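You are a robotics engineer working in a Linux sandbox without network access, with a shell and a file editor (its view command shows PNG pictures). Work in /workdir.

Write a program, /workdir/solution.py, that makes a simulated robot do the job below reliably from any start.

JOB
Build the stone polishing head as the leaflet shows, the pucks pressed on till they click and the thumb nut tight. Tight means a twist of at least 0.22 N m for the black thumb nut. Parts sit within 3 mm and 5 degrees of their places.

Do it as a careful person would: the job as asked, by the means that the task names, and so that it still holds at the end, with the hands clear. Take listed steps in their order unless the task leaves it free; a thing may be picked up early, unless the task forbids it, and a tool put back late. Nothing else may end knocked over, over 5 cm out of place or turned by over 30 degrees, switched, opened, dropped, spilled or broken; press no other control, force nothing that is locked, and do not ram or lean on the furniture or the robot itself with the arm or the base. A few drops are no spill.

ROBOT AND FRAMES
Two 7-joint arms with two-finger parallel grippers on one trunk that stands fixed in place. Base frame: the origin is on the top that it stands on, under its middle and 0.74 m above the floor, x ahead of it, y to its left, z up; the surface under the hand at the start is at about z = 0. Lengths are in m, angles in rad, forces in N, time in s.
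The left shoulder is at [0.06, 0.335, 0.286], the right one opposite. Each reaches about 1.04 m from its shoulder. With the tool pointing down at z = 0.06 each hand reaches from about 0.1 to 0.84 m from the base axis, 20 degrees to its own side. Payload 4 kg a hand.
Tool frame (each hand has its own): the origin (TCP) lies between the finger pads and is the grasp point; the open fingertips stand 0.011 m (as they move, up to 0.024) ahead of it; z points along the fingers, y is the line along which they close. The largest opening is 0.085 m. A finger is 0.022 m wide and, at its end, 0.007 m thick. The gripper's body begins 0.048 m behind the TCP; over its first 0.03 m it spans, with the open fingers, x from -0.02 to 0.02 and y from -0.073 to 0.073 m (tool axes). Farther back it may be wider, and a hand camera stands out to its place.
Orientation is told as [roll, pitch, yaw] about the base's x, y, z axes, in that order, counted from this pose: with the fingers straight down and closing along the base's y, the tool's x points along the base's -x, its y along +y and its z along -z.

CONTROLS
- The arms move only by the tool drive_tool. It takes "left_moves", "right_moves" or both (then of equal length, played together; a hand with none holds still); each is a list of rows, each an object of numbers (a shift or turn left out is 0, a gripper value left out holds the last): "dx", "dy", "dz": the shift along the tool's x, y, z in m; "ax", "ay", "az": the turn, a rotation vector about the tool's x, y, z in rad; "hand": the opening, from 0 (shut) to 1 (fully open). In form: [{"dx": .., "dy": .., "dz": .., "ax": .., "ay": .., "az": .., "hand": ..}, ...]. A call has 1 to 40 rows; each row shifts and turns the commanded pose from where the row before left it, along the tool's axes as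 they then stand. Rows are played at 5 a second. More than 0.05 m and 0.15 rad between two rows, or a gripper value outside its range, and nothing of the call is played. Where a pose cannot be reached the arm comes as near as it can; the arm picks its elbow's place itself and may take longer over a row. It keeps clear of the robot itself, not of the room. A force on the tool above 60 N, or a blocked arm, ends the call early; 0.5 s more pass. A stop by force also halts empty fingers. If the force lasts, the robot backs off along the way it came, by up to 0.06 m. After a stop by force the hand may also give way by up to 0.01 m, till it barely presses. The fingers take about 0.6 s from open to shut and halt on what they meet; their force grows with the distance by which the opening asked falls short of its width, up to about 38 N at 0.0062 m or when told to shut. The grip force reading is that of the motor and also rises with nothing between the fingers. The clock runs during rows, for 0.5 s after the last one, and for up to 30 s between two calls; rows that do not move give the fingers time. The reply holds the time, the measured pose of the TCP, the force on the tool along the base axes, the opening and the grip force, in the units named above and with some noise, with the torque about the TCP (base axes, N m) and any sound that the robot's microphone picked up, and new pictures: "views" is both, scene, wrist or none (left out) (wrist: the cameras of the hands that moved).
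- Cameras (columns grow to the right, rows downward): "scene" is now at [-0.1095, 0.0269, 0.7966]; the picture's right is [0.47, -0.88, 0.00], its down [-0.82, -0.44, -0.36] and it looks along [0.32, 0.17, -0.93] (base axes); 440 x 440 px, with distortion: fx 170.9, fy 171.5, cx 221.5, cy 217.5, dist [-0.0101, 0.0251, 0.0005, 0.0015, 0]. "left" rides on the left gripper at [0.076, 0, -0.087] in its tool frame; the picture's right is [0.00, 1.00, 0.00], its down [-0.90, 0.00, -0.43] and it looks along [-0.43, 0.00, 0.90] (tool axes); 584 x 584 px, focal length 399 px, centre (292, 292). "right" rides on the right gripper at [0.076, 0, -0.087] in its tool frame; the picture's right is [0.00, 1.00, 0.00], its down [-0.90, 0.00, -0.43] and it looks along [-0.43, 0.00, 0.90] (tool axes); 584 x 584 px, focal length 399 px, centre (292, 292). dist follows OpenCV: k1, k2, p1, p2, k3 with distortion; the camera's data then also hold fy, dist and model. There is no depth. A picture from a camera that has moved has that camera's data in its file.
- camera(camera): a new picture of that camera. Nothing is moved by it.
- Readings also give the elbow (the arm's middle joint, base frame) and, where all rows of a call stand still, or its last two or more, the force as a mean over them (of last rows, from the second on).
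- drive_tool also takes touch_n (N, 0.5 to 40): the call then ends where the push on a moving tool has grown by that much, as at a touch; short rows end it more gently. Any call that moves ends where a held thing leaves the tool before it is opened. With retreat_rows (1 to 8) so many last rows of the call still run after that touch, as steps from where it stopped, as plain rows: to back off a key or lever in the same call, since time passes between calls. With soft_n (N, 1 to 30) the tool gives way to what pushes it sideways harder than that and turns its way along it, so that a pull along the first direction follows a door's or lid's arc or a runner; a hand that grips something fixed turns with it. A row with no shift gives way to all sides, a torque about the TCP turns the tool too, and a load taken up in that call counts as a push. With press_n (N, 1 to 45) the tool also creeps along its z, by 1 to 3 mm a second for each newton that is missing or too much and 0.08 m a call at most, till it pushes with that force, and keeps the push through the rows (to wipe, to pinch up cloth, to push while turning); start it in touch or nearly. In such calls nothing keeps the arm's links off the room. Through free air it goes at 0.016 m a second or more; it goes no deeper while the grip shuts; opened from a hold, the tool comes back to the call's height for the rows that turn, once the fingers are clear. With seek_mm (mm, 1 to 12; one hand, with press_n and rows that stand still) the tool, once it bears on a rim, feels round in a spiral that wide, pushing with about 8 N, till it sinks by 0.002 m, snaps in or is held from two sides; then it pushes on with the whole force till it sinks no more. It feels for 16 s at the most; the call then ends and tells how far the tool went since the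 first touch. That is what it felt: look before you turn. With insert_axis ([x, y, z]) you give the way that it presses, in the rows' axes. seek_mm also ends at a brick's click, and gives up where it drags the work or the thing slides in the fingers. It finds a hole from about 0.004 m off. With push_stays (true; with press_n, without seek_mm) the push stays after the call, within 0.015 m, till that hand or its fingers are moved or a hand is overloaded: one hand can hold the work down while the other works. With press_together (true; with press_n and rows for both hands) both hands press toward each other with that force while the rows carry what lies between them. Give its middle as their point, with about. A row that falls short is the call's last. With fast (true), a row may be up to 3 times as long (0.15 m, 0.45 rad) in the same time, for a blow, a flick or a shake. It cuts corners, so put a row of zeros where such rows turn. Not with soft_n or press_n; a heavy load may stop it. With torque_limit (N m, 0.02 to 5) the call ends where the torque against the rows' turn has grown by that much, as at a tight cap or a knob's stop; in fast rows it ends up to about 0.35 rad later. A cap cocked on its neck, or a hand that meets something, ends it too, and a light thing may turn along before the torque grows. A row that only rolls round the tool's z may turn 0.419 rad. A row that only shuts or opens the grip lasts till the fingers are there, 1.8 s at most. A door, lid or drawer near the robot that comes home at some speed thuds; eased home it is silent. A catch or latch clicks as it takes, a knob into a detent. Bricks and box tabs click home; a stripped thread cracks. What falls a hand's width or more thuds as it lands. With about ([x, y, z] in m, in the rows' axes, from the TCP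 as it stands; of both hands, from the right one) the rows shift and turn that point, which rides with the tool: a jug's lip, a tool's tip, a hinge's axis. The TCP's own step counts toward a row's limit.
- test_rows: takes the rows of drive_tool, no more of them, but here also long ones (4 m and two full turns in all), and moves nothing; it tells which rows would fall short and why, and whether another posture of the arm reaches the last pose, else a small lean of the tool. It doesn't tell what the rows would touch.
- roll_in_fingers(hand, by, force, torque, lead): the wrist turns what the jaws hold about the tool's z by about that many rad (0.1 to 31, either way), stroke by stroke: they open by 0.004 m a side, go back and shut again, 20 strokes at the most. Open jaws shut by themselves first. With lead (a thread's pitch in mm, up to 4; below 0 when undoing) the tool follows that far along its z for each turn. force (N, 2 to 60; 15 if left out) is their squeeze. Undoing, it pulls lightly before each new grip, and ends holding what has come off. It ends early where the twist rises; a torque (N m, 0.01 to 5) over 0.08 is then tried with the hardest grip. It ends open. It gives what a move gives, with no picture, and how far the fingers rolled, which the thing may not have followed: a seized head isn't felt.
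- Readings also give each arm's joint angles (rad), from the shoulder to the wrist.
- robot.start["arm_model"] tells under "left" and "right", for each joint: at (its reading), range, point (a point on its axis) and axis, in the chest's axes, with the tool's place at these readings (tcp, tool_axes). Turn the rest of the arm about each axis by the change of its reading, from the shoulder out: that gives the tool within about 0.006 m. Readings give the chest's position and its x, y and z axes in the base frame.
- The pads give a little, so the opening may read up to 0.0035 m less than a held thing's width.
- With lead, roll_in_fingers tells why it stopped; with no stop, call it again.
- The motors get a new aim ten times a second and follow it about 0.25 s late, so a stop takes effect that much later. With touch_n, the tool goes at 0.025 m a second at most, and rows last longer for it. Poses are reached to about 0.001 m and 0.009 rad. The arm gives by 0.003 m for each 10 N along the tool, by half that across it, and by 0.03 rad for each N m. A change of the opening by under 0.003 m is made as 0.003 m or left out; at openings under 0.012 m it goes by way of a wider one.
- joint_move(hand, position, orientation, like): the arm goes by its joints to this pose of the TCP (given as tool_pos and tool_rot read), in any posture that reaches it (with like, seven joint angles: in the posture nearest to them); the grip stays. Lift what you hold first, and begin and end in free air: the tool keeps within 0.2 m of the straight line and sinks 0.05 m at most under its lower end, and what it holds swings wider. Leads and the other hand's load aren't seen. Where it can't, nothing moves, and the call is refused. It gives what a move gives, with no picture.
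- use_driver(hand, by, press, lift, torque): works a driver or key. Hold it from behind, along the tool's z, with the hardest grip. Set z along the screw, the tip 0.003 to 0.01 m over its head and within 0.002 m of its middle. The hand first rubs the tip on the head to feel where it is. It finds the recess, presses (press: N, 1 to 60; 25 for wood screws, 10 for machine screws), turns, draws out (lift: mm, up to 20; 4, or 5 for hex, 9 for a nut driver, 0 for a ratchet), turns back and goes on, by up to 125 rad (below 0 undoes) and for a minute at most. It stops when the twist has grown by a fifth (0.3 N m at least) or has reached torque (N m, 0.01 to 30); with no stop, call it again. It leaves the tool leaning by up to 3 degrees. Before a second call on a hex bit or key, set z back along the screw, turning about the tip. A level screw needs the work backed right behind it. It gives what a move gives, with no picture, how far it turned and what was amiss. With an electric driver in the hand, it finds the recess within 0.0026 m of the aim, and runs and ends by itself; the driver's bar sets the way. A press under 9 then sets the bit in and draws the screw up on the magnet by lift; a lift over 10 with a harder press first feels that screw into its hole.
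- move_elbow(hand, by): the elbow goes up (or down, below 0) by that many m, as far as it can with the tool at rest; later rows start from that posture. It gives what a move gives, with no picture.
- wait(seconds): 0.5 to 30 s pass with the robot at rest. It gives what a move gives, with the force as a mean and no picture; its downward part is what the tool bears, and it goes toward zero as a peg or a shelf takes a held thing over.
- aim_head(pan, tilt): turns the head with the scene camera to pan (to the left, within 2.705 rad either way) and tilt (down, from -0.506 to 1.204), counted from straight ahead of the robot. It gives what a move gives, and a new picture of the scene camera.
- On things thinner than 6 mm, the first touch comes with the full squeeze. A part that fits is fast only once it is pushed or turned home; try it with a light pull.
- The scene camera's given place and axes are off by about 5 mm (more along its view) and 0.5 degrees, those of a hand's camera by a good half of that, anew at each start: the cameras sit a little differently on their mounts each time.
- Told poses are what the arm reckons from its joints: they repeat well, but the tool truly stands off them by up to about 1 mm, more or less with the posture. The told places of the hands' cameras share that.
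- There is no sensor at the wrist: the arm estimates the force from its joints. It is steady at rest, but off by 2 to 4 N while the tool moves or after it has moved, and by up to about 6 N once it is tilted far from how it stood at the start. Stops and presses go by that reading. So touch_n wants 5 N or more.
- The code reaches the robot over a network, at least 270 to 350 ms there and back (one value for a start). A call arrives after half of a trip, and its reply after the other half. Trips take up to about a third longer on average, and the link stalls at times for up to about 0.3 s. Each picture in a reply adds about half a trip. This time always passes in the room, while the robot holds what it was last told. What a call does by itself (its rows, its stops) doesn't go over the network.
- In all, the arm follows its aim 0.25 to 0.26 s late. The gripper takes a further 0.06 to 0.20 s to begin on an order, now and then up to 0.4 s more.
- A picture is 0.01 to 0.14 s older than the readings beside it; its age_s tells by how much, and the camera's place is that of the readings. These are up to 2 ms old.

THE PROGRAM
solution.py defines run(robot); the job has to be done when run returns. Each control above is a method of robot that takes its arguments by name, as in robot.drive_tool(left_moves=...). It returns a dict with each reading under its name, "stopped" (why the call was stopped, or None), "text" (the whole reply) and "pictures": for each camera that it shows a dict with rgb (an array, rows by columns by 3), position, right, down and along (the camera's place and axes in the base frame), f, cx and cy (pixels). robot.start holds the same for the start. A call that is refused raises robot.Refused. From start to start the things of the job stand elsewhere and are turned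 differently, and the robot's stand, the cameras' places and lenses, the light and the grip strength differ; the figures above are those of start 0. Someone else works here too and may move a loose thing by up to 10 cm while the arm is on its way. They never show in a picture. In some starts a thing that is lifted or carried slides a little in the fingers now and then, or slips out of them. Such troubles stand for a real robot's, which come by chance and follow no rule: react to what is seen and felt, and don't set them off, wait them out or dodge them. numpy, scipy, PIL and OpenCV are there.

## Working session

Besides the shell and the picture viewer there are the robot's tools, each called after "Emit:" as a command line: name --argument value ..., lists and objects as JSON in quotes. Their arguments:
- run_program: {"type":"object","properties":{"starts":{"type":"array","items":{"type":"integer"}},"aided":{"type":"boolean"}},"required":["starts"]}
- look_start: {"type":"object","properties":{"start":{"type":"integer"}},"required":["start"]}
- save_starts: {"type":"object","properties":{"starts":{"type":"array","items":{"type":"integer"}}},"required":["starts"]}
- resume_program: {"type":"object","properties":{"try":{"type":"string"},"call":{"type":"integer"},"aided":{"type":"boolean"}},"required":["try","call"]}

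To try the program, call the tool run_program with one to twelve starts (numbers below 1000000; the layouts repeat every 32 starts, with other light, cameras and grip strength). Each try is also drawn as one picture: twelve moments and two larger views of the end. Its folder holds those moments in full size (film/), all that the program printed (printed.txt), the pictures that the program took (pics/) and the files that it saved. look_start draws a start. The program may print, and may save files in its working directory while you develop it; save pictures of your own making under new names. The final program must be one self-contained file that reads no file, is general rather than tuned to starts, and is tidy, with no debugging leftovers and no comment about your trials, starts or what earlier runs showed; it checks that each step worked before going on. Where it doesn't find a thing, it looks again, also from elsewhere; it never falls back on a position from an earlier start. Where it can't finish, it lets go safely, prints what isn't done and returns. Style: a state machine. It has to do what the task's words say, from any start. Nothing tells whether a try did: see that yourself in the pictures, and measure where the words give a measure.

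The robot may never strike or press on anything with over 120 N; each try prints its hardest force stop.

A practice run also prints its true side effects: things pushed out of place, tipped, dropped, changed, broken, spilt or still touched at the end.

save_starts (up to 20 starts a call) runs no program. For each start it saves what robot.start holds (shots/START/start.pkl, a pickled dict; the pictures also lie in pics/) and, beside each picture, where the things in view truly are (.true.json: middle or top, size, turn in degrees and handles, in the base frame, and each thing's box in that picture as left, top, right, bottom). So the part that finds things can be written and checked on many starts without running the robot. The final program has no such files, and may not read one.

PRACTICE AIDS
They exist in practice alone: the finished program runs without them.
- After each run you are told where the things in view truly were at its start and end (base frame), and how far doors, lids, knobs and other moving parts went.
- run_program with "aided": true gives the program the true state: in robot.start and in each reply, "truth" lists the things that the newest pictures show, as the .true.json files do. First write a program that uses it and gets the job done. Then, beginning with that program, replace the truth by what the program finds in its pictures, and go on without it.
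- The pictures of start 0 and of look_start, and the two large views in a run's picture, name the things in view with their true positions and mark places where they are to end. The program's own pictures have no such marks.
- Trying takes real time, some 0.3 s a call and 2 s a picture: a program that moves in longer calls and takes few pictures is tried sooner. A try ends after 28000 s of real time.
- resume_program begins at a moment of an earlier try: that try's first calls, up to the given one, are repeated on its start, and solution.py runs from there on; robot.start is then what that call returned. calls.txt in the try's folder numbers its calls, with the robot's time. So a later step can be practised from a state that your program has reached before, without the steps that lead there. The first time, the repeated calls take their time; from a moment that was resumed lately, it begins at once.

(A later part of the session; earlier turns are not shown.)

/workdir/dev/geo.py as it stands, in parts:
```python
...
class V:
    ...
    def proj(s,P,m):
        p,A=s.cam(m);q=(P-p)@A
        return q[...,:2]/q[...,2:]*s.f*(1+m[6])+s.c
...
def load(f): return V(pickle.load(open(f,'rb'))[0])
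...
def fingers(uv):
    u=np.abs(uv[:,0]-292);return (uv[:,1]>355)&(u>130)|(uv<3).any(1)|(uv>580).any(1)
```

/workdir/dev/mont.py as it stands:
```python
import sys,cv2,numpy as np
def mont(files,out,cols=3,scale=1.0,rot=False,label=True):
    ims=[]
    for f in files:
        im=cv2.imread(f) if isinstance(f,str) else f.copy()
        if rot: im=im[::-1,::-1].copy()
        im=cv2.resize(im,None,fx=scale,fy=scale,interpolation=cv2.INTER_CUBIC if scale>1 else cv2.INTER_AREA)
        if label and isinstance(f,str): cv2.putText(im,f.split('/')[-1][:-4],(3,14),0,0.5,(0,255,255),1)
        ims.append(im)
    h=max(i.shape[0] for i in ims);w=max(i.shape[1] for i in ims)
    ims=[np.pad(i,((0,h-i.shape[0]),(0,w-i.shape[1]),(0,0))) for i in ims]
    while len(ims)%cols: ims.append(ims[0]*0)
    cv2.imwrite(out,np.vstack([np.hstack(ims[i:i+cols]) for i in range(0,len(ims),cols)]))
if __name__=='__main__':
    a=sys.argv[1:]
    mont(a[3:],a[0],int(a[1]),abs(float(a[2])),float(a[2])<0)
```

View /workdir/dev/m.png

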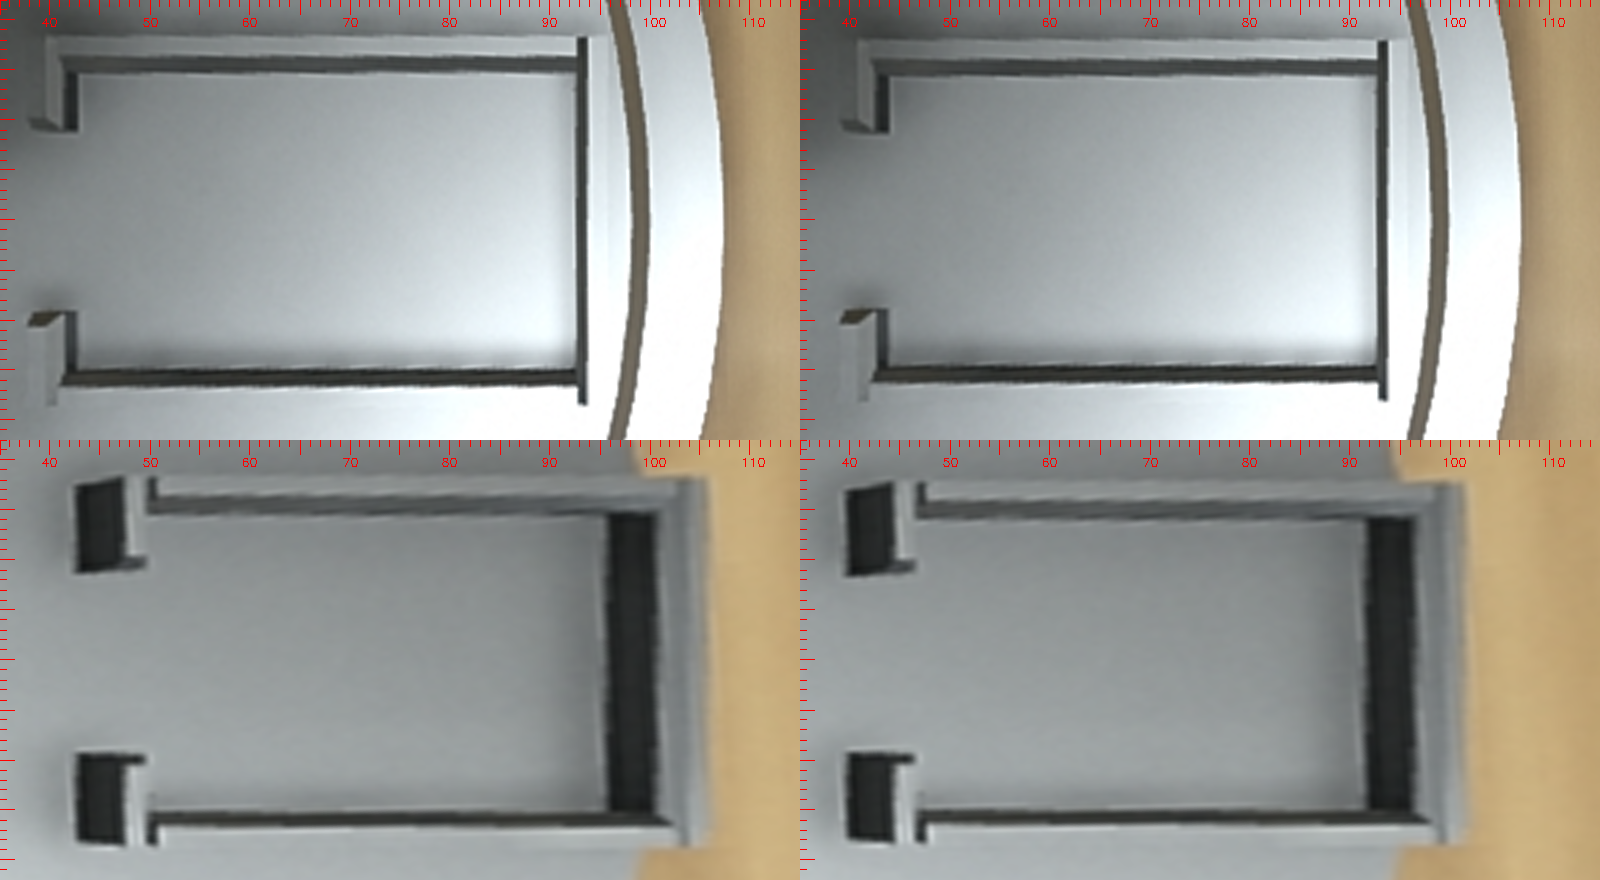

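```bash
cd /workdir
cat > dev/common.py <<'E'
import numpy as np, cv2, pickle
from scipy.spatial.transform import Rotation as Rot
R0=np.diag([-1.,1.,-1.])
def rpy2R(r): return Rot.from_euler('xyz',r).as_matrix()@R0
def R2rpy(R): return Rot.from_matrix(R@R0).as_euler('xyz')
SH={'left':np.array([0.06,0.335,0.286]),'right':np.array([0.06,-0.335,0.286])}
def tip(w): return np.sqrt(0.0567**2-(w/2-0.0055)**2)-0.032
class Bot:
    def __init__(s,robot):
        s.r=robot; s.last=robot.start; s.cmd={h:s.pose(h) for h in SH}
    def pose(s,h): return np.array(s.last[h+'_tool_pos']),rpy2R(s.last[h+'_tool_rot'])
    def take(s,r,h=None,show=False):
        s.last=r
        if h: s.cmd[h]=s.pose(h)
        if show: print('   ',[l for l in r['text'].split('\n') if not l.startswith(('chest','head','left_' if h=='right' else 'right_'))])
        return r
    def rows(s,h,p,R,hand=None,step=0.04,astep=0.13):
        p0,Ra=s.cmd[h]; rv=Rot.from_matrix(Ra.T@R).as_rotvec()
        n=max(1,int(np.ceil(max(np.linalg.norm(p-p0)/step,np.linalg.norm(rv)/astep))))
        out=[];Rc=Ra
        for i in range(n):
            d=Rc.T@(p-p0)/n
            r=dict(dx=d[0],dy=d[1],dz=d[2],ax=rv[0]/n,ay=rv[1]/n,az=rv[2]/n)
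            r={k:float(v) for k,v in r.items()}
            if hand is not None: r['hand']=hand
            out.append(r); Rc=Rc@Rot.from_rotvec(rv/n).as_matrix()
        return out
    def go(s,h,p,R=None,hand=None,step=0.04,astep=0.13,show=False,**kw):
        p=np.array(p,float)
        if R is None: R=s.cmd[h][1]
        rows=s.rows(h,p,R,hand,step,astep)
        for i in range(0,len(rows),40):
            s.last=s.r.drive_tool(**{h+'_moves':rows[i:i+40]},**kw)
        q,Rq=s.pose(h); s.cmd[h]=(p,R)
        if s.last['stopped'] or 'out of reach' in s.last['text'] or kw: s.cmd[h]=(q,Rq)
        print('go',h,np.round(p,4),'err',np.round((q-p)*1000,1),s.last['stopped'],s.last[h+'_joint angles'],s.last[h+'_elbow'],s.last['clock'],'REACH'*('out of reach' in s.last['text']))
        if show: s.take(s.last,h,True)
        return s.last
    def grip(s,h,w):
        s.last=s.r.drive_tool(**{h+'_moves':[dict(hand=min(1,w/0.085))]}); print('grip',w,s.last[h+'_grip_width'],s.last[h+'_finger_force'],s.last['clock'])
    def jm(s,h,p,R):
        p=np.array(p,float);w=p-R[:,2]*0.3095-SH[h];az=np.arctan2(w[1],w[0]);d=np.linalg.norm(w)
        q4=np.arccos(np.clip((d*d-.4208**2-.3143**2)/(2*.4208*.3143),-1,1));q2=np.pi/2-np.arcsin(w[2]/d)-np.arccos(np.clip((.4208**2+d*d-.3143**2)/(2*.4208*d),-1,1))
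        yaw=np.arctan2(-R[0,1],R[1,1]);q7=(az-yaw)%(2*np.pi)-np.pi
        like=[-az if h=='left' else az,q2,0,q4,0,np.pi-q2-q4,q7]
        s.take(s.r.joint_move(hand=h,position=list(p),orientation=list(R2rpy(R)),like=[float(v) for v in like]),h)
        print('jm',np.round(like,3),s.last[h+'_joint angles'],np.round((s.pose(h)[0]-p)*1000,1),s.last['clock']); s.cmd[h]=(p,R)
    def snap(s,cam,name):
        r=s.r.camera(camera=cam); p=r['pictures'][cam]
        pickle.dump((p,{k:v for k,v in s.last.items() if k!='pictures'}),open(name+'.pkl','wb'))
        cv2.imwrite(name+'.png',p['rgb'][...,::-1]); return p
CAM=np.array([0.076,0,-0.087]); A=np.radians(25.5)
def look_pose(target,dirv,dist,up):
    a=np.array(dirv,float);a/=np.linalg.norm(a)
    r=np.cross(a,up);r/=np.linalg.norm(r);d=np.cross(a,r)
    Ct=np.array([[0,1,0],[-np.cos(A),0,-np.sin(A)],[-np.sin(A),0,np.cos(A)]]).T
    R=np.array([r,d,a]).T@Ct.T
    return np.array(target)-a*dist-R@CAM,R
def Y(yaw,tilt=0): return rpy2R([0,0,yaw])@Rot.from_rotvec([0,-tilt,0]).as_matrix()
E
python3 - <<'E'
import json,pickle
for t in json.load(open('shots/3/pics/000_scene.true.json'))['things']: print(t['name'],t['centre'],t['yaw'])
s=pickle.load(open('shots/3/start.pkl','rb'));print(s['text'])
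import sys;sys.path.insert(0,'dev')
from common import *
print(Y(0,0.3)@CAM, Y(0,0)@CAM)
for k in range(32):
    s=pickle.load(open(f'shots/{k}/start.pkl','rb'));print(k,s['left_tool_pos'],s['left_joint angles'][6],s['right_tool_pos'],s['right_joint angles'][6],s['right_elbow'][1])
E
```

```text
drive disc [0.323, 0.149, 0.022] -85.0
red cushion ring [0.138, -0.234, 0.005] 39.0
red cushion ring [0.48, -0.285, 0.005] -49.0
red cushion ring [0.124, 0.102, 0.005] 8.0
blue brush block [0.254, -0.166, 0.017] -68.0
blue brush block [0.329, -0.268, 0.017] -179.0
blue brush block [0.342, -0.347, 0.017] 71.0
brass clamp washer [0.522, -0.093, 0.005] 163.0
yellow splash ring [0.322, 0.429, 0.014] 164.0
green polishing puck [0.422, -0.067, 0.011] -107.0
green polishing puck [0.365, -0.207, 0.011] -98.0
green polishing puck [0.164, -0.081, 0.011] 124.0
black thumb nut [0.463, -0.401, 0.008] 74.0
polishing head leaflet [0.635, 0.212, 0.133] -100.0
blue lens [0.364, -0.525, 0.013] -90.0
white reflector [0.292, -0.525, 0.015] -90.0
clock: 0.0
left_tool_pos: [0.5392, 0.0677, 0.3441]
left_tool_rot: [0.0, 0.0, 0.0]
left_ft_force: [0.0, 0.0, 0.0]
left_torque: [0.0, 0.0, 0.0]
left_grip_width: 0.0852
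left_finger_force: 0.2
left_joint angles: [0.318, 0.618, -0.407, 0.92, 0.232, 1.641, 2.503]
left_elbow: [0.2922, 0.26, 0.63]
right_tool_pos: [0.4698, -0.274, 0.3057]
right_tool_rot: [0.0, 0.0, -0.002]
right_ft_force: [0.0, 0.0, 0.0]
right_torque: [0.0, 0.0, 0.0]
right_grip_width: 0.0852
right_finger_force: 0.1
right_joint angles: [-0.677, 0.627, -1.412, 1.531, 0.62, 1.511, 2.398]
right_elbow: [0.242, -0.4901, 0.6301]
chest position: [0.0, -0.0001, 0.2857]
chest axes: [[1.0, -0.0004, 0.0], [0.0004, 1.0, 0.0], [0.0, 0.0, 1.0]]
head pan, tilt: [0.176, 1.018]
[-0.09831583  0.          0.06065474] [-0.076  0.     0.087]
0 [0.4203, 0.1854, 0.3137] 2.627 [0.4944, -0.2281, 0.2925] 2.435 -0.434
1 [0.4073, 0.6325, 0.2758] -2.414 [0.3762, 0.002, 0.2424] 2.32 -0.216
2 [0.4569, 0.2948, 0.2566] 2.145 [0.4488, -0.1003, 0.3218] 2.477 -0.2981
3 [0.5392, 0.0677, 0.3441] 2.503 [0.4698, -0.274, 0.3057] 2.398 -0.4901
4 [0.3632, 0.5617, 0.3502] -2.416 [0.3753, 0.0281, 0.248] 2.293 -0.198
5 [0.5334, 0.443, 0.242] -2.665 [0.3683, -0.0745, 0.343] 2.393 -0.292
6 [0.4584, 0.598, 0.2521] -2.391 [0.3754, 0.0322, 0.3269] 2.302 -0.2051
7 [0.4114, 0.6299, 0.296] -2.351 [0.3759, 0.009, 0.3014] 2.323 -0.2201
8 [0.4415, 0.3171, 0.2892] 2.414 [0.4496, -0.096, 0.3007] 2.421 -0.3041
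9 [0.5072, 0.5519, 0.2705] -2.445 [0.3756, 0.0191, 0.2815] 2.309 -0.2101
10 [0.4438, 0.5091, 0.3058] -2.377 [0.3735, 0.046, 0.2935] 2.292 -0.1899
11 [0.4756, 0.5825, 0.2537] -2.409 [0.3724, 0.0572, 0.2704] 2.262 -0.181
12 [0.4636, 0.6013, 0.2922] -2.339 [0.3754, 0.0247, 0.3294] 2.304 -0.212
13 [0.4812, 0.5784, 0.2505] -2.389 [0.3712, 0.059, 0.2723] 2.227 -0.1861
14 [0.3897, 0.2449, 0.3117] 2.264 [0.4496, -0.096, 0.3117] 2.464 -0.2949
15 [0.4661, 0.2785, 0.3133] 2.602 [0.4392, -0.1372, 0.282] 2.449 -0.335
16 [0.444, 0.3136, 0.3033] 2.553 [0.3737, -0.0389, 0.3417] 2.367 -0.2618
17 [0.4494, 0.5324, 0.3111] -2.45 [0.3745, 0.0358, 0.2827] 2.285 -0.199
18 [0.4545, 0.0708, 0.2456] 2.388 [0.458, -0.4488, 0.3342] -2.468 -0.2571
19 [0.4462, 0.6058, 0.2403] -2.384 [0.3744, 0.0354, 0.289] 2.286 -0.2001
20 [0.4965, 0.3488, 0.2724] -2.641 [0.4537, -0.0708, 0.248] 2.379 -0.281
21 [0.4315, 0.4553, 0.2656] -2.611 [0.4511, 0.0896, 0.2568] 2.321 -0.1422
22 [0.3789, 0.261, 0.3181] 2.293 [0.4508, -0.0906, 0.276] 2.402 -0.2999
23 [0.519, 0.5341, 0.2835] -2.454 [0.3725, 0.0513, 0.3495] 2.264 -0.195
24 [0.4682, 0.5922, 0.2805] -2.37 [0.3703, 0.0635, 0.2462] 2.25 -0.1731
25 [0.3888, 0.5406, 0.303] -2.438 [0.3755, 0.0213, 0.2696] 2.292 -0.209
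26 [0.4759, 0.2619, 0.2472] 2.452 [0.4473, -0.1074, 0.2483] 2.409 -0.3091
27 [0.4328, 0.1558, 0.2586] 2.471 [0.4219, -0.1828, 0.3342] 2.532 -0.3659
28 [0.4271, 0.5667, 0.3074] -2.41 [0.3721, 0.0556, 0.2759] 2.267 -0.183
29 [0.4295, 0.1646, 0.2914] 2.569 [0.4458, -0.1138, 0.2512] 2.423 -0.312
30 [0.4849, 0.4006, 0.2849] -2.759 [0.376, -0.0028, 0.2463] 2.325 -0.22
31 [0.376, 0.0149, 0.2501] 2.18 [0.4527, -0.3, 0.3226] 2.447 -0.5061
```

```bash
cd /workdir; cat dev/common.py > solution.py; cat >> solution.py <<'E'
def run(robot):
    b=Bot(robot); L,R_='left','right'
    D=np.array([0.323,0.149,0])
    b.go(L,[0.4,0.15,0.34])
    b.jm(L,[0.33,0.42,0.25],Y(np.pi))
    b.go(L,[0.33,0.40,0.12],Y(np.pi)); b.snap(L,'splash0')
    b.go(L,[0.36,0.36,0.07],Y(np.pi/2+0.3)); b.snap(L,'splash1')
    b.go(L,[0.33,0.34,0.06],Y(np.pi/2)); b.snap(L,'splash2')
    b.go(L,[0.33,0.34,0.2],Y(np.pi/2))
    for k,(yaw,z) in enumerate([(0.5,.13),(2.,0.09),(3.5,.13),(4.8,.09)]):
        R=Y(yaw); b.go(L,D+[0,0,z]+R[:,0]*0.01,R); b.snap(L,f'discL{k}')
    b.go(L,[0.3,0.1,0.3],Y(np.pi)); b.snap(L,'trunk0')
    b.go(L,[0.35,0.1,0.3],Y(np.pi,0.6)); b.snap(L,'trunk1')
    # look at right hand
    b.jm(R_,[0.4,-0.22,0.25],Y(np.pi))
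    p,R=look_pose([0.42,-0.22,0.35],[0,-1,-0.3],0.36,[0,0,-1]); b.go(L,p,R); b.snap(L,'hand0')
    b.go(R_,[0.4,-0.22,0.25],Y(np.pi/2)); b.snap(L,'hand1')
    b.grip(R_,0.0); b.snap(L,'hand2');b.snap(R_,'shut')
    b.go(R_,[0.5,-0.19,0.04],Y(np.pi))
    b.go(R_,[0.5,-0.19,0.0],touch_n=6,step=0.004,show=True)
    b.go(R_,[0.5,-0.19,0.04]); b.grip(R_,0.05)
    b.go(R_,[0.5,-0.19,0.0],touch_n=6,step=0.004,show=True)
    b.go(R_,[0.5,-0.19,0.1])
    for n,c,w,yaw,hh in [('puck',[0.422,-0.067],0.05,np.pi,0.003),('washer',[0.522,-0.093],0.056,np.pi,0.002),('nut',[0.463,-0.401],0.032,np.pi,0.003),('brush',[0.254+0.0135*np.cos(-1.187),-0.166+0.0135*np.sin(-1.187)],0.028,-1.187+np.pi,0.005)]:
        b.go(R_,[*c,0.1],Y(yaw),hand=min(1,(w+0.022)/0.085))
        b.go(R_,[*c,0.05]); b.snap(R_,n+'_over')
        b.go(R_,[*c,tip(w)+hh]); b.snap(R_,n+'_open'); b.grip(R_,0); b.snap(R_,n+'_shut')
        b.go(R_,[*c,0.12]); b.snap(R_,n+'_up')
        b.go(R_,[0.42,-0.17,0.25],Y(np.pi/2,1.1)); 
        p,R=look_pose([0.42,-0.16,0.24],[0,-1,-0.15],0.2,[0,0,-1]); b.go(L,p,R); b.snap(L,n+'_under')
        b.go(R_,[*c,0.12],Y(yaw)); b.go(R_,[*c,tip(w)+hh+0.0005]); b.grip(R_,w+0.02); b.go(R_,[*c,0.12])
E
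```

```text
(no output)
```

Emit:
run_program --starts '[3]' --aided true

```text
start 3: the program ran to its end; ended at 161 s after 99 calls; force stops 0; side effects: none; picture: runs/006_start3/film.png
truly, at the start (base frame, m): drive disc middle [0.323, 0.149, 0.022], turned -85.0 degrees; red cushion ring middle [0.138, -0.234, 0.005], turned 39.0 degrees; red cushion ring middle [0.48, -0.285, 0.005], turned -49.0 degrees; red cushion ring middle [0.124, 0.102, 0.005], turned 8.0 degrees; blue brush block middle [0.254, -0.166, 0.017], turned -68.0 degrees; blue brush block middle [0.329, -0.268, 0.017], turned -179.0 degrees; blue brush block middle [0.342, -0.347, 0.017], turned 71.0 degrees; brass clamp washer middle [0.522, -0.093, 0.005], turned 163.0 degrees; yellow splash ring middle [0.322, 0.429, 0.014], turned 164.0 degrees; green polishing puck middle [0.422, -0.067, 0.011], turned -107.0 degrees; green polishing puck middle [0.365, -0.207, 0.011], turned -98.0 degrees; green polishing puck middle [0.164, -0.081, 0.011], turned 124.0 degrees; black thumb nut middle [0.463, -0.401, 0.008], turned 74.0 degrees; polishing head leaflet middle [0.635, 0.212, 0.133], turned -100.0 degrees; blue lens middle [0.364, -0.525, 0.013], turned -90.0 degrees; white reflector middle [0.292, -0.525, 0.015], turned -90.0 degrees
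truly, at the end (base frame, m): drive disc middle [0.323, 0.149, 0.022], turned -85.0 degrees; red cushion ring middle [0.138, -0.234, 0.005], turned 39.0 degrees; red cushion ring middle [0.48, -0.285, 0.005], turned -49.0 degrees; red cushion ring middle [0.124, 0.102, 0.005], turned 8.0 degrees; blue brush block middle [0.254, -0.166, 0.017], turned -68.0 degrees; blue brush block middle [0.329, -0.268, 0.017], turned -179.0 degrees; blue brush block middle [0.342, -0.347, 0.017], turned 71.0 degrees; brass clamp washer middle [0.522, -0.093, 0.005], turned 163.0 degrees; yellow splash ring middle [0.322, 0.429, 0.014], turned 164.0 degrees; green polishing puck middle [0.426, -0.08, 0.011], turned -114.0 degrees; green polishing puck middle [0.365, -0.207, 0.011], turned -98.0 degrees; green polishing puck middle [0.164, -0.081, 0.011], turned 124.0 degrees; black thumb nut middle [0.463, -0.401, 0.008], turned 74.0 degrees; white reflector middle [0.292, -0.525, 0.015], turned -90.0 degrees; green lamp board middle [0.22, -0.525, 0.012], turned -90.0 degrees; parts rest middle [0.292, -0.525, 0.005], turned -90.0 degrees
4] None [-0.225, 0.623, -0.068, 1.969, 0.082, 0.552, 0.099] [0.298, -0.3901, 0.6281] 118.1 
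go right [ 0.463  -0.401   0.0267] err [-0.1 -0.5  0.9] None [-0.218, 0.675, -0.061, 1.981, 0.087, 0.489, 0.094] [0.3151, -0.3922, 0.615] 119.6 
grip 0 0.0324 37.4 121.8
go right [ 0.463 -0.401  0.12 ] err [-0.4 -0.1  1.5] None [-0.237, 0.478, -0.086, 1.908, 0.063, 0.754, 0.115] [0.2472, -0.3812, 0.6589] 123.8 
go right [ 0.42 -0.17  0.25] err [-0.7 -0.5  0. ] None [-0.422, 0.513, -0.145, 2.051, -1.023, 1.276, -0.599] [0.245, -0.419, 0.6529] 128.3 
go left [ 0.42   -0.0768  0.284 ] err [-0.6  0.8  0.8] None [0.604, 0.394, 0.279, 1.944, -1.386, 1.011, -0.99] [0.198, 0.2418, 0.674] 129.3 
go right [ 0.463 -0.401  0.12 ] err [-0.6 -0.5  0.9] None [-0.246, 0.482, -0.094, 1.906, 0.065, 0.757, 0.113] [0.248, -0.383, 0.659] 133.6 
go right [ 0.463  -0.401   0.0272] err [ 0.  -0.6  0.9] None [-0.216, 0.672, -0.059, 1.984, 0.093, 0.485, 0.084] [0.3141, -0.3919, 0.615] 135.0 
grip 0.052000000000000005 0.0523 0.1 136.4
go right [ 0.463 -0.401  0.12 ] err [-0.7 -0.4  1.5] None [-0.237, 0.476, -0.087, 1.913, 0.066, 0.749, 0.108] [0.246, -0.3812, 0.6601] 137.8 
go right [ 0.2591 -0.1785  0.1   ] err [-1.4 -0.1 -1.2] None [0.958, 0.272, 0.367, 2.435, -0.204, 0.456, -1.613] [0.1309, -0.2389, 0.6911] 140.8 
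go right [ 0.2591 -0.1785  0.05  ] err [-0.2 -0.4 -0.6] None [0.815, 0.445, 0.211, 2.484, -0.361, 0.236, -1.461] [0.1891, -0.201, 0.6648] 142.0 
go right [ 0.2591 -0.1785  0.0291] err [-0.7 -0.6 -0.2] None [0.745, 0.522, 0.12, 2.499, -0.408, 0.134, -1.426] [0.2176, -0.1909, 0.6499] 143.5 
grip 0 0.0281 37.9 145.5
go right [ 0.2591 -0.1785  0.12  ] err [-0.6 -0.9 -0.7] None [1.033, 0.211, 0.449, 2.403, -0.162, 0.552, -1.644] [0.112, -0.2551, 0.697] 147.4 
go right [ 0.42 -0.17  0.25] err [-1.9  0.8 -0.4] None [-0.138, 0.51, 0.239, 2.065, -1.101, 1.438, -0.51] [0.264, -0.364, 0.6529] 151.4 
go left [ 0.42   -0.0768  0.284 ] err [-0.5  0.8  0.8] None [0.602, 0.394, 0.278, 1.944, -1.386, 1.011, -0.99] [0.1979, 0.242, 0.6739] 152.5 
go right [ 0.2591 -0.1785  0.12  ] err [-1.2  0.  -1.1] None [1.019, 0.213, 0.428, 2.4, -0.157, 0.553, -1.655] [0.113, -0.255, 0.6972] 155.7 
go right [ 0.2591 -0.1785  0.0296] err [ 0.1 -0.6 -0.7] None [0.747, 0.522, 0.133, 2.494, -0.445, 0.147, -1.381] [0.2179, -0.1911, 0.6501] 157.9 
grip 0.048 0.048 0.1 159.4
go right [ 0.2591 -0.1785  0.12  ] err [-0.5 -0.4 -0.5] None [1.054, 0.213, 0.476, 2.402, -0.18, 0.557, -1.623] [0.1108, -0.2529, 0.6961] 160.9
```

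```bash
cd /workdir/runs/006_start3; cut -c1-700 printed.txt | grep -v "^go.*None.*[0-9] $" | head -40; python3 ../../dev/mont.py ../../dev/m.png 4 -0.8 splash[012].png trunk[01].png hand[012].png; python3 ../../dev/mont.py ../../dev/m2.png 4 -0.8 {puck,washer,nut,brush}_shut.png {puck,washer,nut,brush}_up.png {puck,washer,nut,brush}_under.png
```

```text
jm [-0.305  0.013  0.     2.046  0.     1.083  0.305] [-0.227, 0.016, 0.101, 2.042, -0.002, 1.086, 0.326] [ 0.2  0.2 -0.2] 9.2
jm [0.326 0.185 0.    1.847 0.    1.109 0.326] [0.628, 0.185, 0.382, 1.861, -0.079, 1.115, -0.216] [ 0.  -0.4 -0.3] 47.2
grip 0.0 0.0 30.4 57.0
go right [ 0.5  -0.19  0.  ] err [-0.7  0.1 24.1] stopped in row 6 (right hand): the force on the tool changed by as much as was asked; the commanded pose now lies on the row's line, as far along as the tool got [0.38, 0.749, 0.11, 1.801, -0.127, 0.602, -0.195] [0.3281, -0.2281, 0.594] 63.4 
    ['clock: 63.4', 'right_tool_pos: [0.4993, -0.1899, 0.0241]', 'right_tool_rot: [0.004, -0.001, 3.142]', 'right_ft_force: [-2.3, -0.1, 1.9]', 'right_torque: [-0.02, -0.11, -0.07]', 'right_grip_width: 0.0', 'right_finger_force: 31.0', 'right_joint angles: [0.38, 0.749, 0.11, 1.801, -0.127, 0.602, -0.195]', 'right_elbow: [0.3281, -0.2281, 0.594]', "right joints allow a turn about the tool's z of: [3.665, -4.363]", "stopped in row 6 (right hand): the force on the tool changed by as much as was asked; the commanded pose now lies on the row's line, as far along as the tool got"]
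grip 0.05 0.0504 0.0 66.0
go right [ 0.5  -0.19  0.  ] err [ 0.8  0.3 21.2] stopped in row 7 (right hand): the force on the tool changed by as much as was asked; the commanded pose now lies on the row's line, as far along as the tool got [0.377, 0.756, 0.108, 1.799, -0.127, 0.595, -0.194] [0.331, -0.229, 0.592] 68.2 
    ['clock: 68.2', 'right_tool_pos: [0.5008, -0.1897, 0.0212]', 'right_tool_rot: [0.004, -0.001, 3.142]', 'right_ft_force: [-0.5, -0.6, 1.8]', 'right_torque: [0.06, -0.02, -0.04]', 'right_grip_width: 0.0504', 'right_finger_force: 0.0', 'right_joint angles: [0.377, 0.756, 0.108, 1.799, -0.127, 0.595, -0.194]', 'right_elbow: [0.331, -0.229, 0.592]', "right joints allow a turn about the tool's z of: [3.665, -4.363]", "stopped in row 7 (right hand): the force on the tool changed by as much as was asked; the commanded pose now lies on the row's line, as far along as the tool got"]
grip 0 0.0497 37.6 76.3
go right [ 0.422 -0.067  0.12 ] err [  2.1 -12.6   8.4] None [0.565, 0.503, 0.063, 1.838, -0.202, 0.775, -0.466] [0.2341, -0.2262, 0.654] 88.9 REACH
go right [ 0.422  -0.067   0.0247] err [  2.1 -12.6 103.5] None [0.569, 0.506, 0.065, 1.834, -0.201, 0.782, -0.469] [0.2349, -0.2249, 0.654] 89.9 REACH
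grip 0.07 0.0703 0.1 91.3
go right [ 0.422 -0.067  0.12 ] err [  2.6 -12.3   8.1] None [0.571, 0.506, 0.066, 1.831, -0.199, 0.784, -0.471] [0.235, -0.224, 0.6539] 92.4 REACH
go right [ 0.522 -0.093  0.1  ] err [-97.7  14.1  28. ] None [0.569, 0.506, 0.065, 1.831, -0.201, 0.784, -0.469] [0.235, -0.224, 0.6539] 93.9 REACH
go right [ 0.522 -0.093  0.05 ] err [-94.6  13.9  74.6] None [0.593, 0.515, 0.096, 1.829, -0.215, 0.778, -0.45] [0.2351, -0.2181, 0.6521] 94.9 REACH
go right [ 0.522 -0.093  0.022] err [-95.   14.1 102.2] None [0.595, 0.517, 0.098, 1.829, -0.215, 0.777, -0.452] [0.2351, -0.2179, 0.6509] 96.4 REACH
grip 0 0.0 27.6 98.7
go right [ 0.522 -0.093  0.12 ] err [-95.3  14.4   3.8] None [0.599, 0.515, 0.099, 1.833, -0.213, 0.773, -0.457] [0.235, -0.2169, 0.652] 100.2 REACH
go right [ 0.522  -0.093   0.0225] err [-1.1  5.5 59.6] None [0.463, 0.766, -0.068, 1.491, 0.103, 0.934, -0.546] [0.3231, -0.205, 0.5891] 111.5 REACH
grip 0.076 0.0763 0.0 113.4
grip 0 0.0324 37.4 121.8
grip 0.052000000000000005 0.0523 0.1 136.4
grip 0 0.0281 37.9 145.5
grip 0.048 0.048 0.1 159.4
```

View /workdir/dev/m.png

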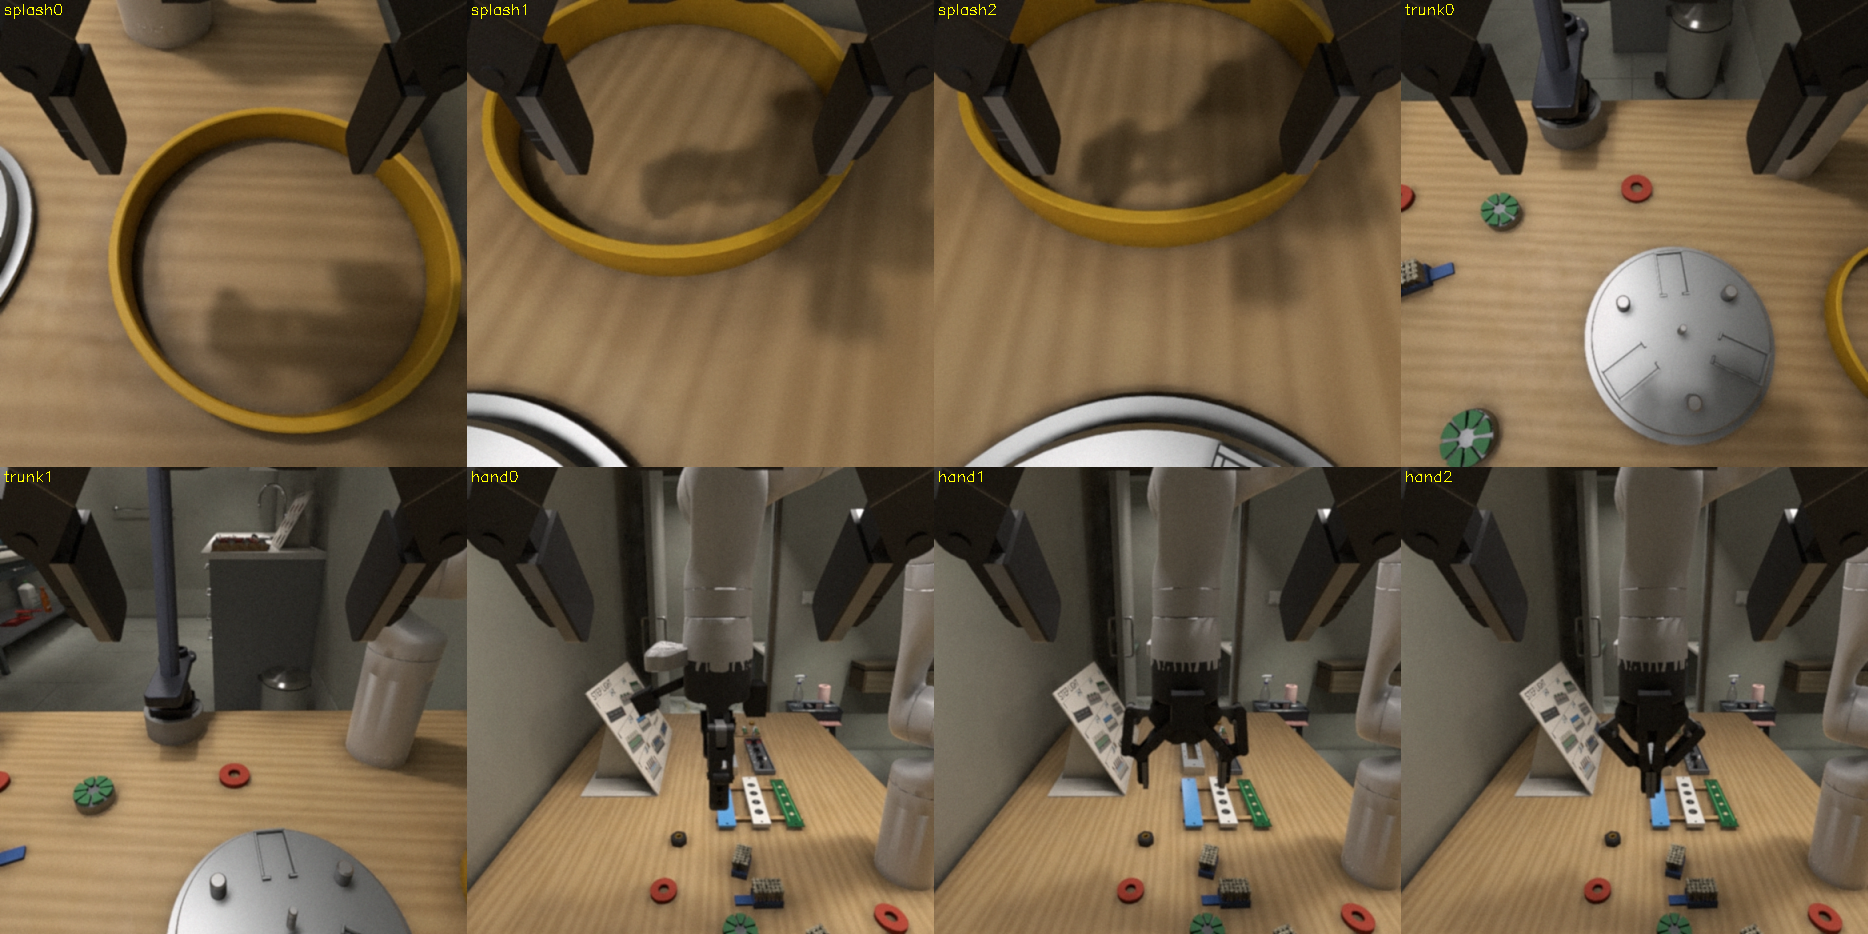

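View /workdir/dev/m2.png

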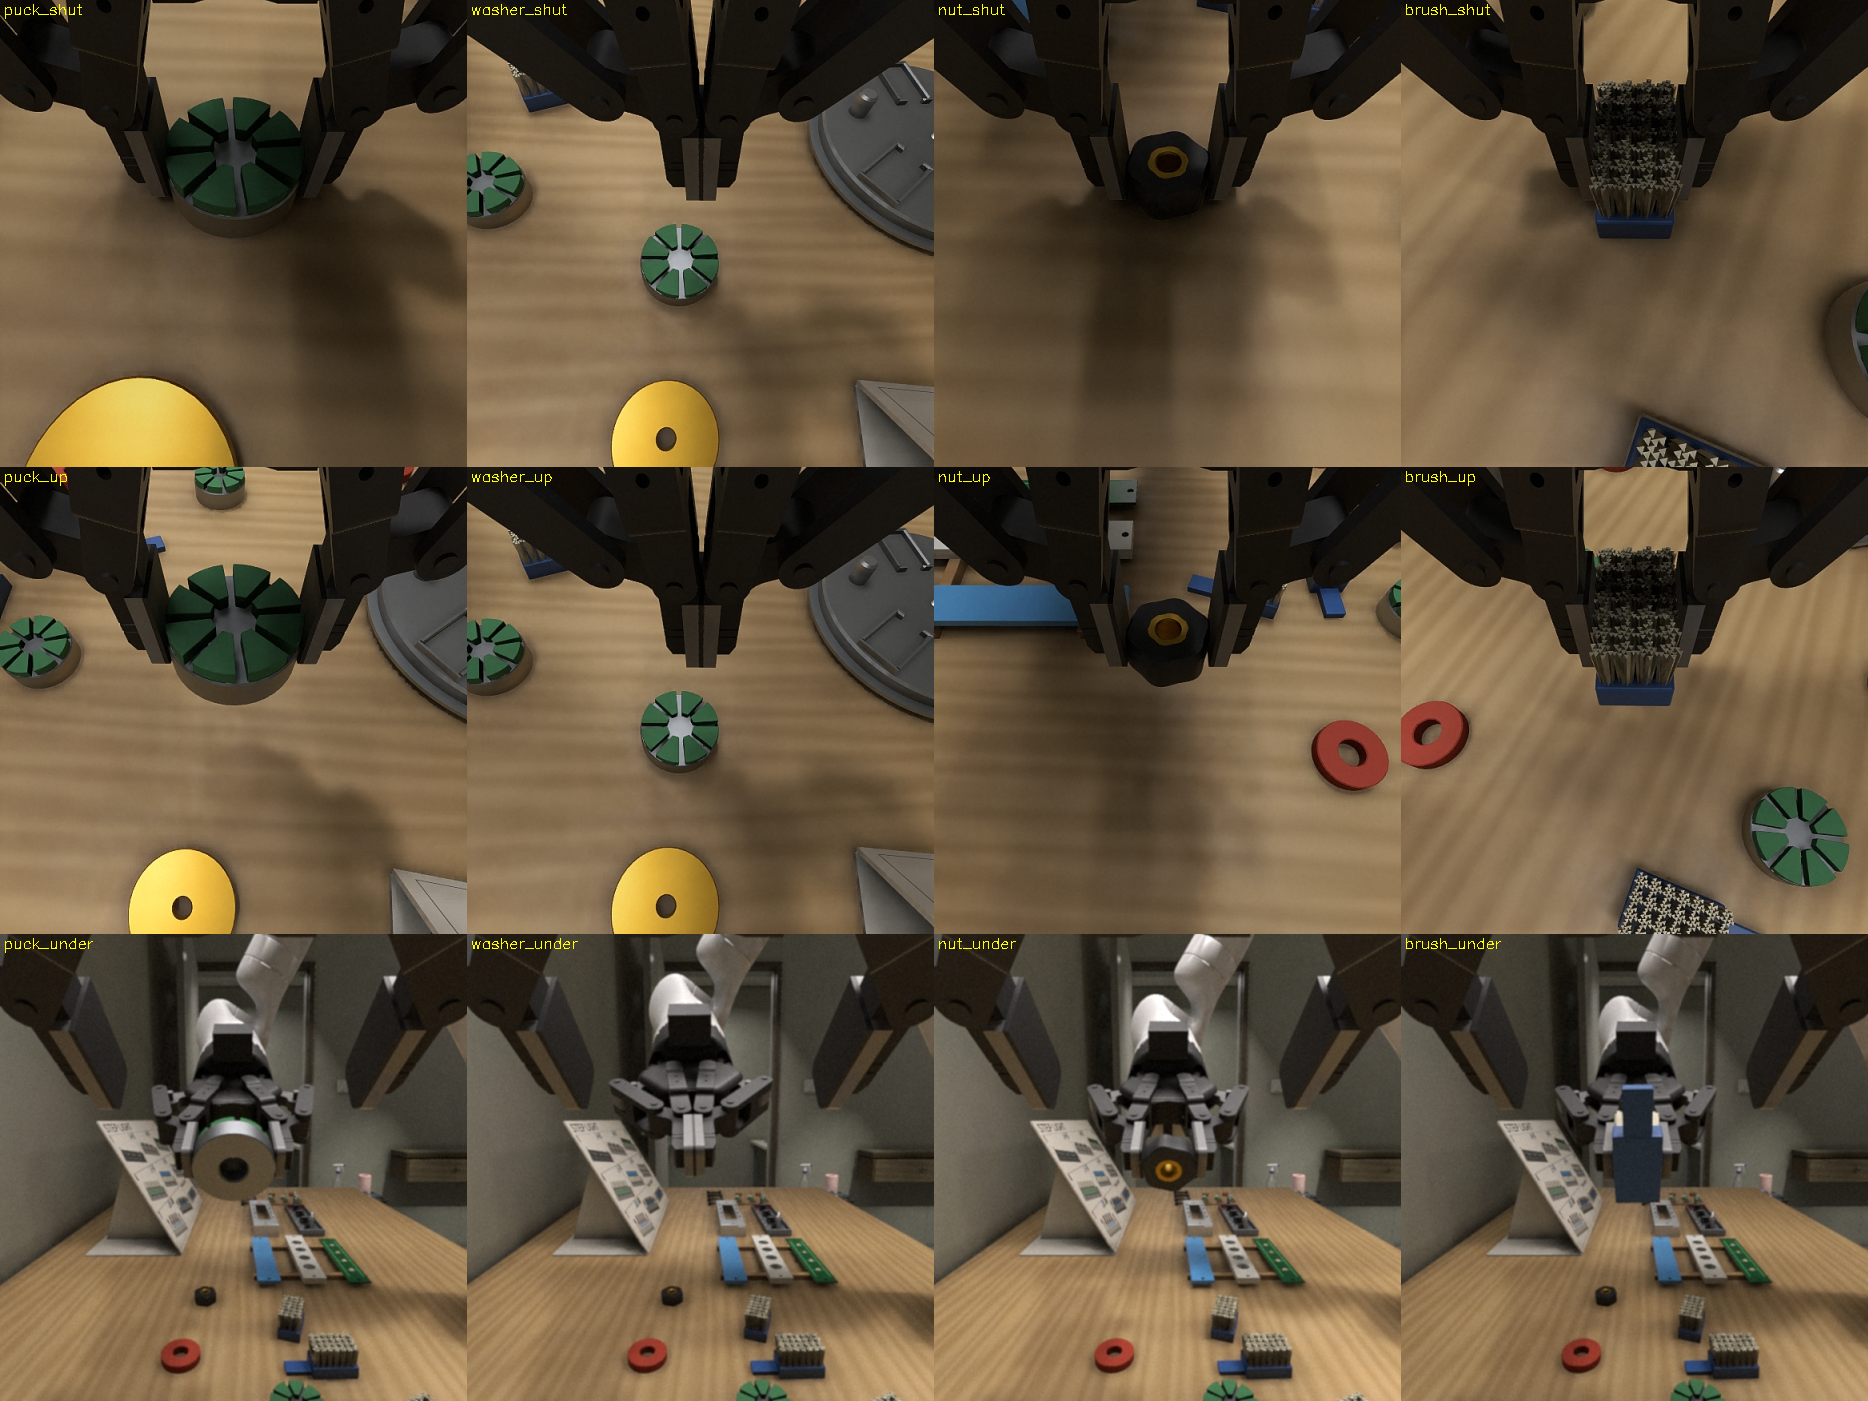

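```bash
cd /workdir
cat > dev/colors.py <<'E'
import json,pickle,numpy as np,cv2
from geo import *
out=np.full((900,1500,3),255,np.uint8)
cols={'red':(0,0,255),'blue br':(255,0,0),'brass':(0,120,160),'yellow':(0,220,255),'green p':(0,160,0),'black':(0,0,0),'drive':(200,0,200),'polish':(255,200,0)}
def put(a,b,c):
    for x,y in zip(a,b): cv2.circle(out,(int(500+x*550),int(300-y*330)),1,c,-1)
rng=np.random.default_rng(0);W=[]
for s in range(32):
    st=pickle.load(open(f'../shots/{s}/start.pkl','rb'))
    for cam in('left','right'):
        v=V(st['pictures'][cam]);m=np.zeros(7)
        im=cv2.GaussianBlur(v.rgb.astype('f4'),(0,0),1);L=np.log(im+6);a=L[...,0]-L[...,1];b=L[...,2]-L[...,1]
        k=(a>0.05)&(a<0.45)&(b<-0.15)&(b>-0.8)&(im[...,1]>60)
        a0,b0,g0=np.median(a[k]),np.median(b[k]),np.median(im[...,1][k]);W.append((a0,b0,g0,k.mean()))
        a-=a0;b-=b0
        i=rng.integers(0,k.sum(),150);put(a[k][i],b[k][i],(150,150,150))
        for t in json.load(open(f'../shots/{s}/pics/000_{cam}.true.json'))['things']:
            c=[c for n,c in cols.items() if t['name'].startswith(n)]
            if not c or 'box' not in t: continue
            n=t['name'][:3];ang=rng.uniform(0,6.3,25);z=t['foot_top_z'][1]
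            r={'red':.015,'bra':.016,'yel':.104,'gre':.017,'bla':.012,'dri':rng.uniform(.01,.09,25),'pol':.05,'blu':0}[n]
            P=np.array(t['centre'])+np.c_[r*np.cos(ang),r*np.sin(ang),0*ang];P[:,2]={'dri':.018,'blu':.008,'pol':.133}.get(n,z)
            if n=='blu': y=np.radians(t['yaw']);P[:,:2]-=np.outer(rng.uniform(.025,.034,25),[np.cos(y),np.sin(y)])
            uv=v.proj(P,m);uv=uv[~fingers(uv)].round().astype(int)
            put(a[uv[:,1],uv[:,0]],b[uv[:,1],uv[:,0]],c[0])
for x in np.arange(-.8,1.8,.2): cv2.putText(out,f'{x:.1f}',(int(490+x*550),890),0,.5,(0,0,0));cv2.line(out,(int(500+x*550),0),(int(500+x*550),880),(220,220,220))
for y in np.arange(-1.6,.9,.2): cv2.putText(out,f'{y:.1f}',(5,int(304-y*330)),0,.5,(0,0,0));cv2.line(out,(40,int(300-y*330)),(1500,int(300-y*330)),(220,220,220))
cv2.imwrite('m.png',out);W=np.array(W);print(W.min(0),W.max(0),W.mean(0))
g=[]
for s in range(32):
    T=[t for t in json.load(open(f'../shots/{s}/pics/000_scene.true.json'))['things'] if 'leaf' not in t['name']]
    def pts(t):
        c=np.array(t['centre'][:2]);a=np.linspace(0,6.28,60)
        if abs(t['size'][0]-t['size'][1])<.003: return c+t['size'][0]/2*np.c_[np.cos(a),np.sin(a)]
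        y=np.radians(t['yaw']);q=np.c_[np.cos(a),np.sin(a)];q/=abs(q).max(1)[:,None];q*=np.array(t['size'][:2])/2
        return c+q@np.array([[np.cos(y),np.sin(y)],[-np.sin(y),np.cos(y)]])
    g.append(min(np.linalg.norm(pts(a)[:,None]-pts(b),axis=2).min() for i,a in enumerate(T[:13]) for b in T[i+1:]))
print(np.round(g,3))
# table maps from the scene camera
ims=[]
for s in (2,5,9,22,26,15,0,13):
    p=pickle.load(open(f'../shots/{s}/start.pkl','rb'))['pictures']['scene']
    x,y=np.meshgrid(np.arange(1.1,-.4,-.004),np.arange(1.2,-.7,-.004),indexing='ij');A=np.array([p['right'],p['down'],p['along']])
    uv=cv2.projectPoints((np.c_[x.ravel(),y.ravel(),0*x.ravel()]-p['position'])@A.T,np.zeros(3),np.zeros(3),np.array([[p['f'],0,p['cx']],[0,p['fy'],p['cy']],[0,0,1]]),p['dist'])[0].reshape(*x.shape,2).astype('f4')
    im=cv2.remap(p['rgb'][...,::-1].copy(),uv[...,0]-.5,uv[...,1]-.5,cv2.INTER_LINEAR)
    for yy in(.335,-.335): cv2.circle(im,(int((1.2-yy)/.004),int((1.1-.06)/.004)),12,(0,0,255));cv2.circle(im,(int((1.2-yy)/.004),int((1.1-.06)/.004)),25,(0,255,255))
    ims.append(im)
from mont import mont
mont(ims,'m2.png',4)
E
cd dev; python3 colors.py
```

```text
[ 0.08697128 -0.41593027 79.99330902  0.31052085] [  0.2556324   -0.24313426 158.21463013   0.81347052] [  0.17715237  -0.34401891 116.67351758   0.56705337]
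[0.043 0.024 0.033 0.021 0.032 0.035 0.04  0.002 0.03  0.032 0.025 0.002
 0.027 0.002 0.029 0.036 0.051 0.024 0.033 0.032 0.036 0.002 0.036 0.027
 0.028 0.039 0.042 0.034 0.002 0.048 0.03  0.042]
```

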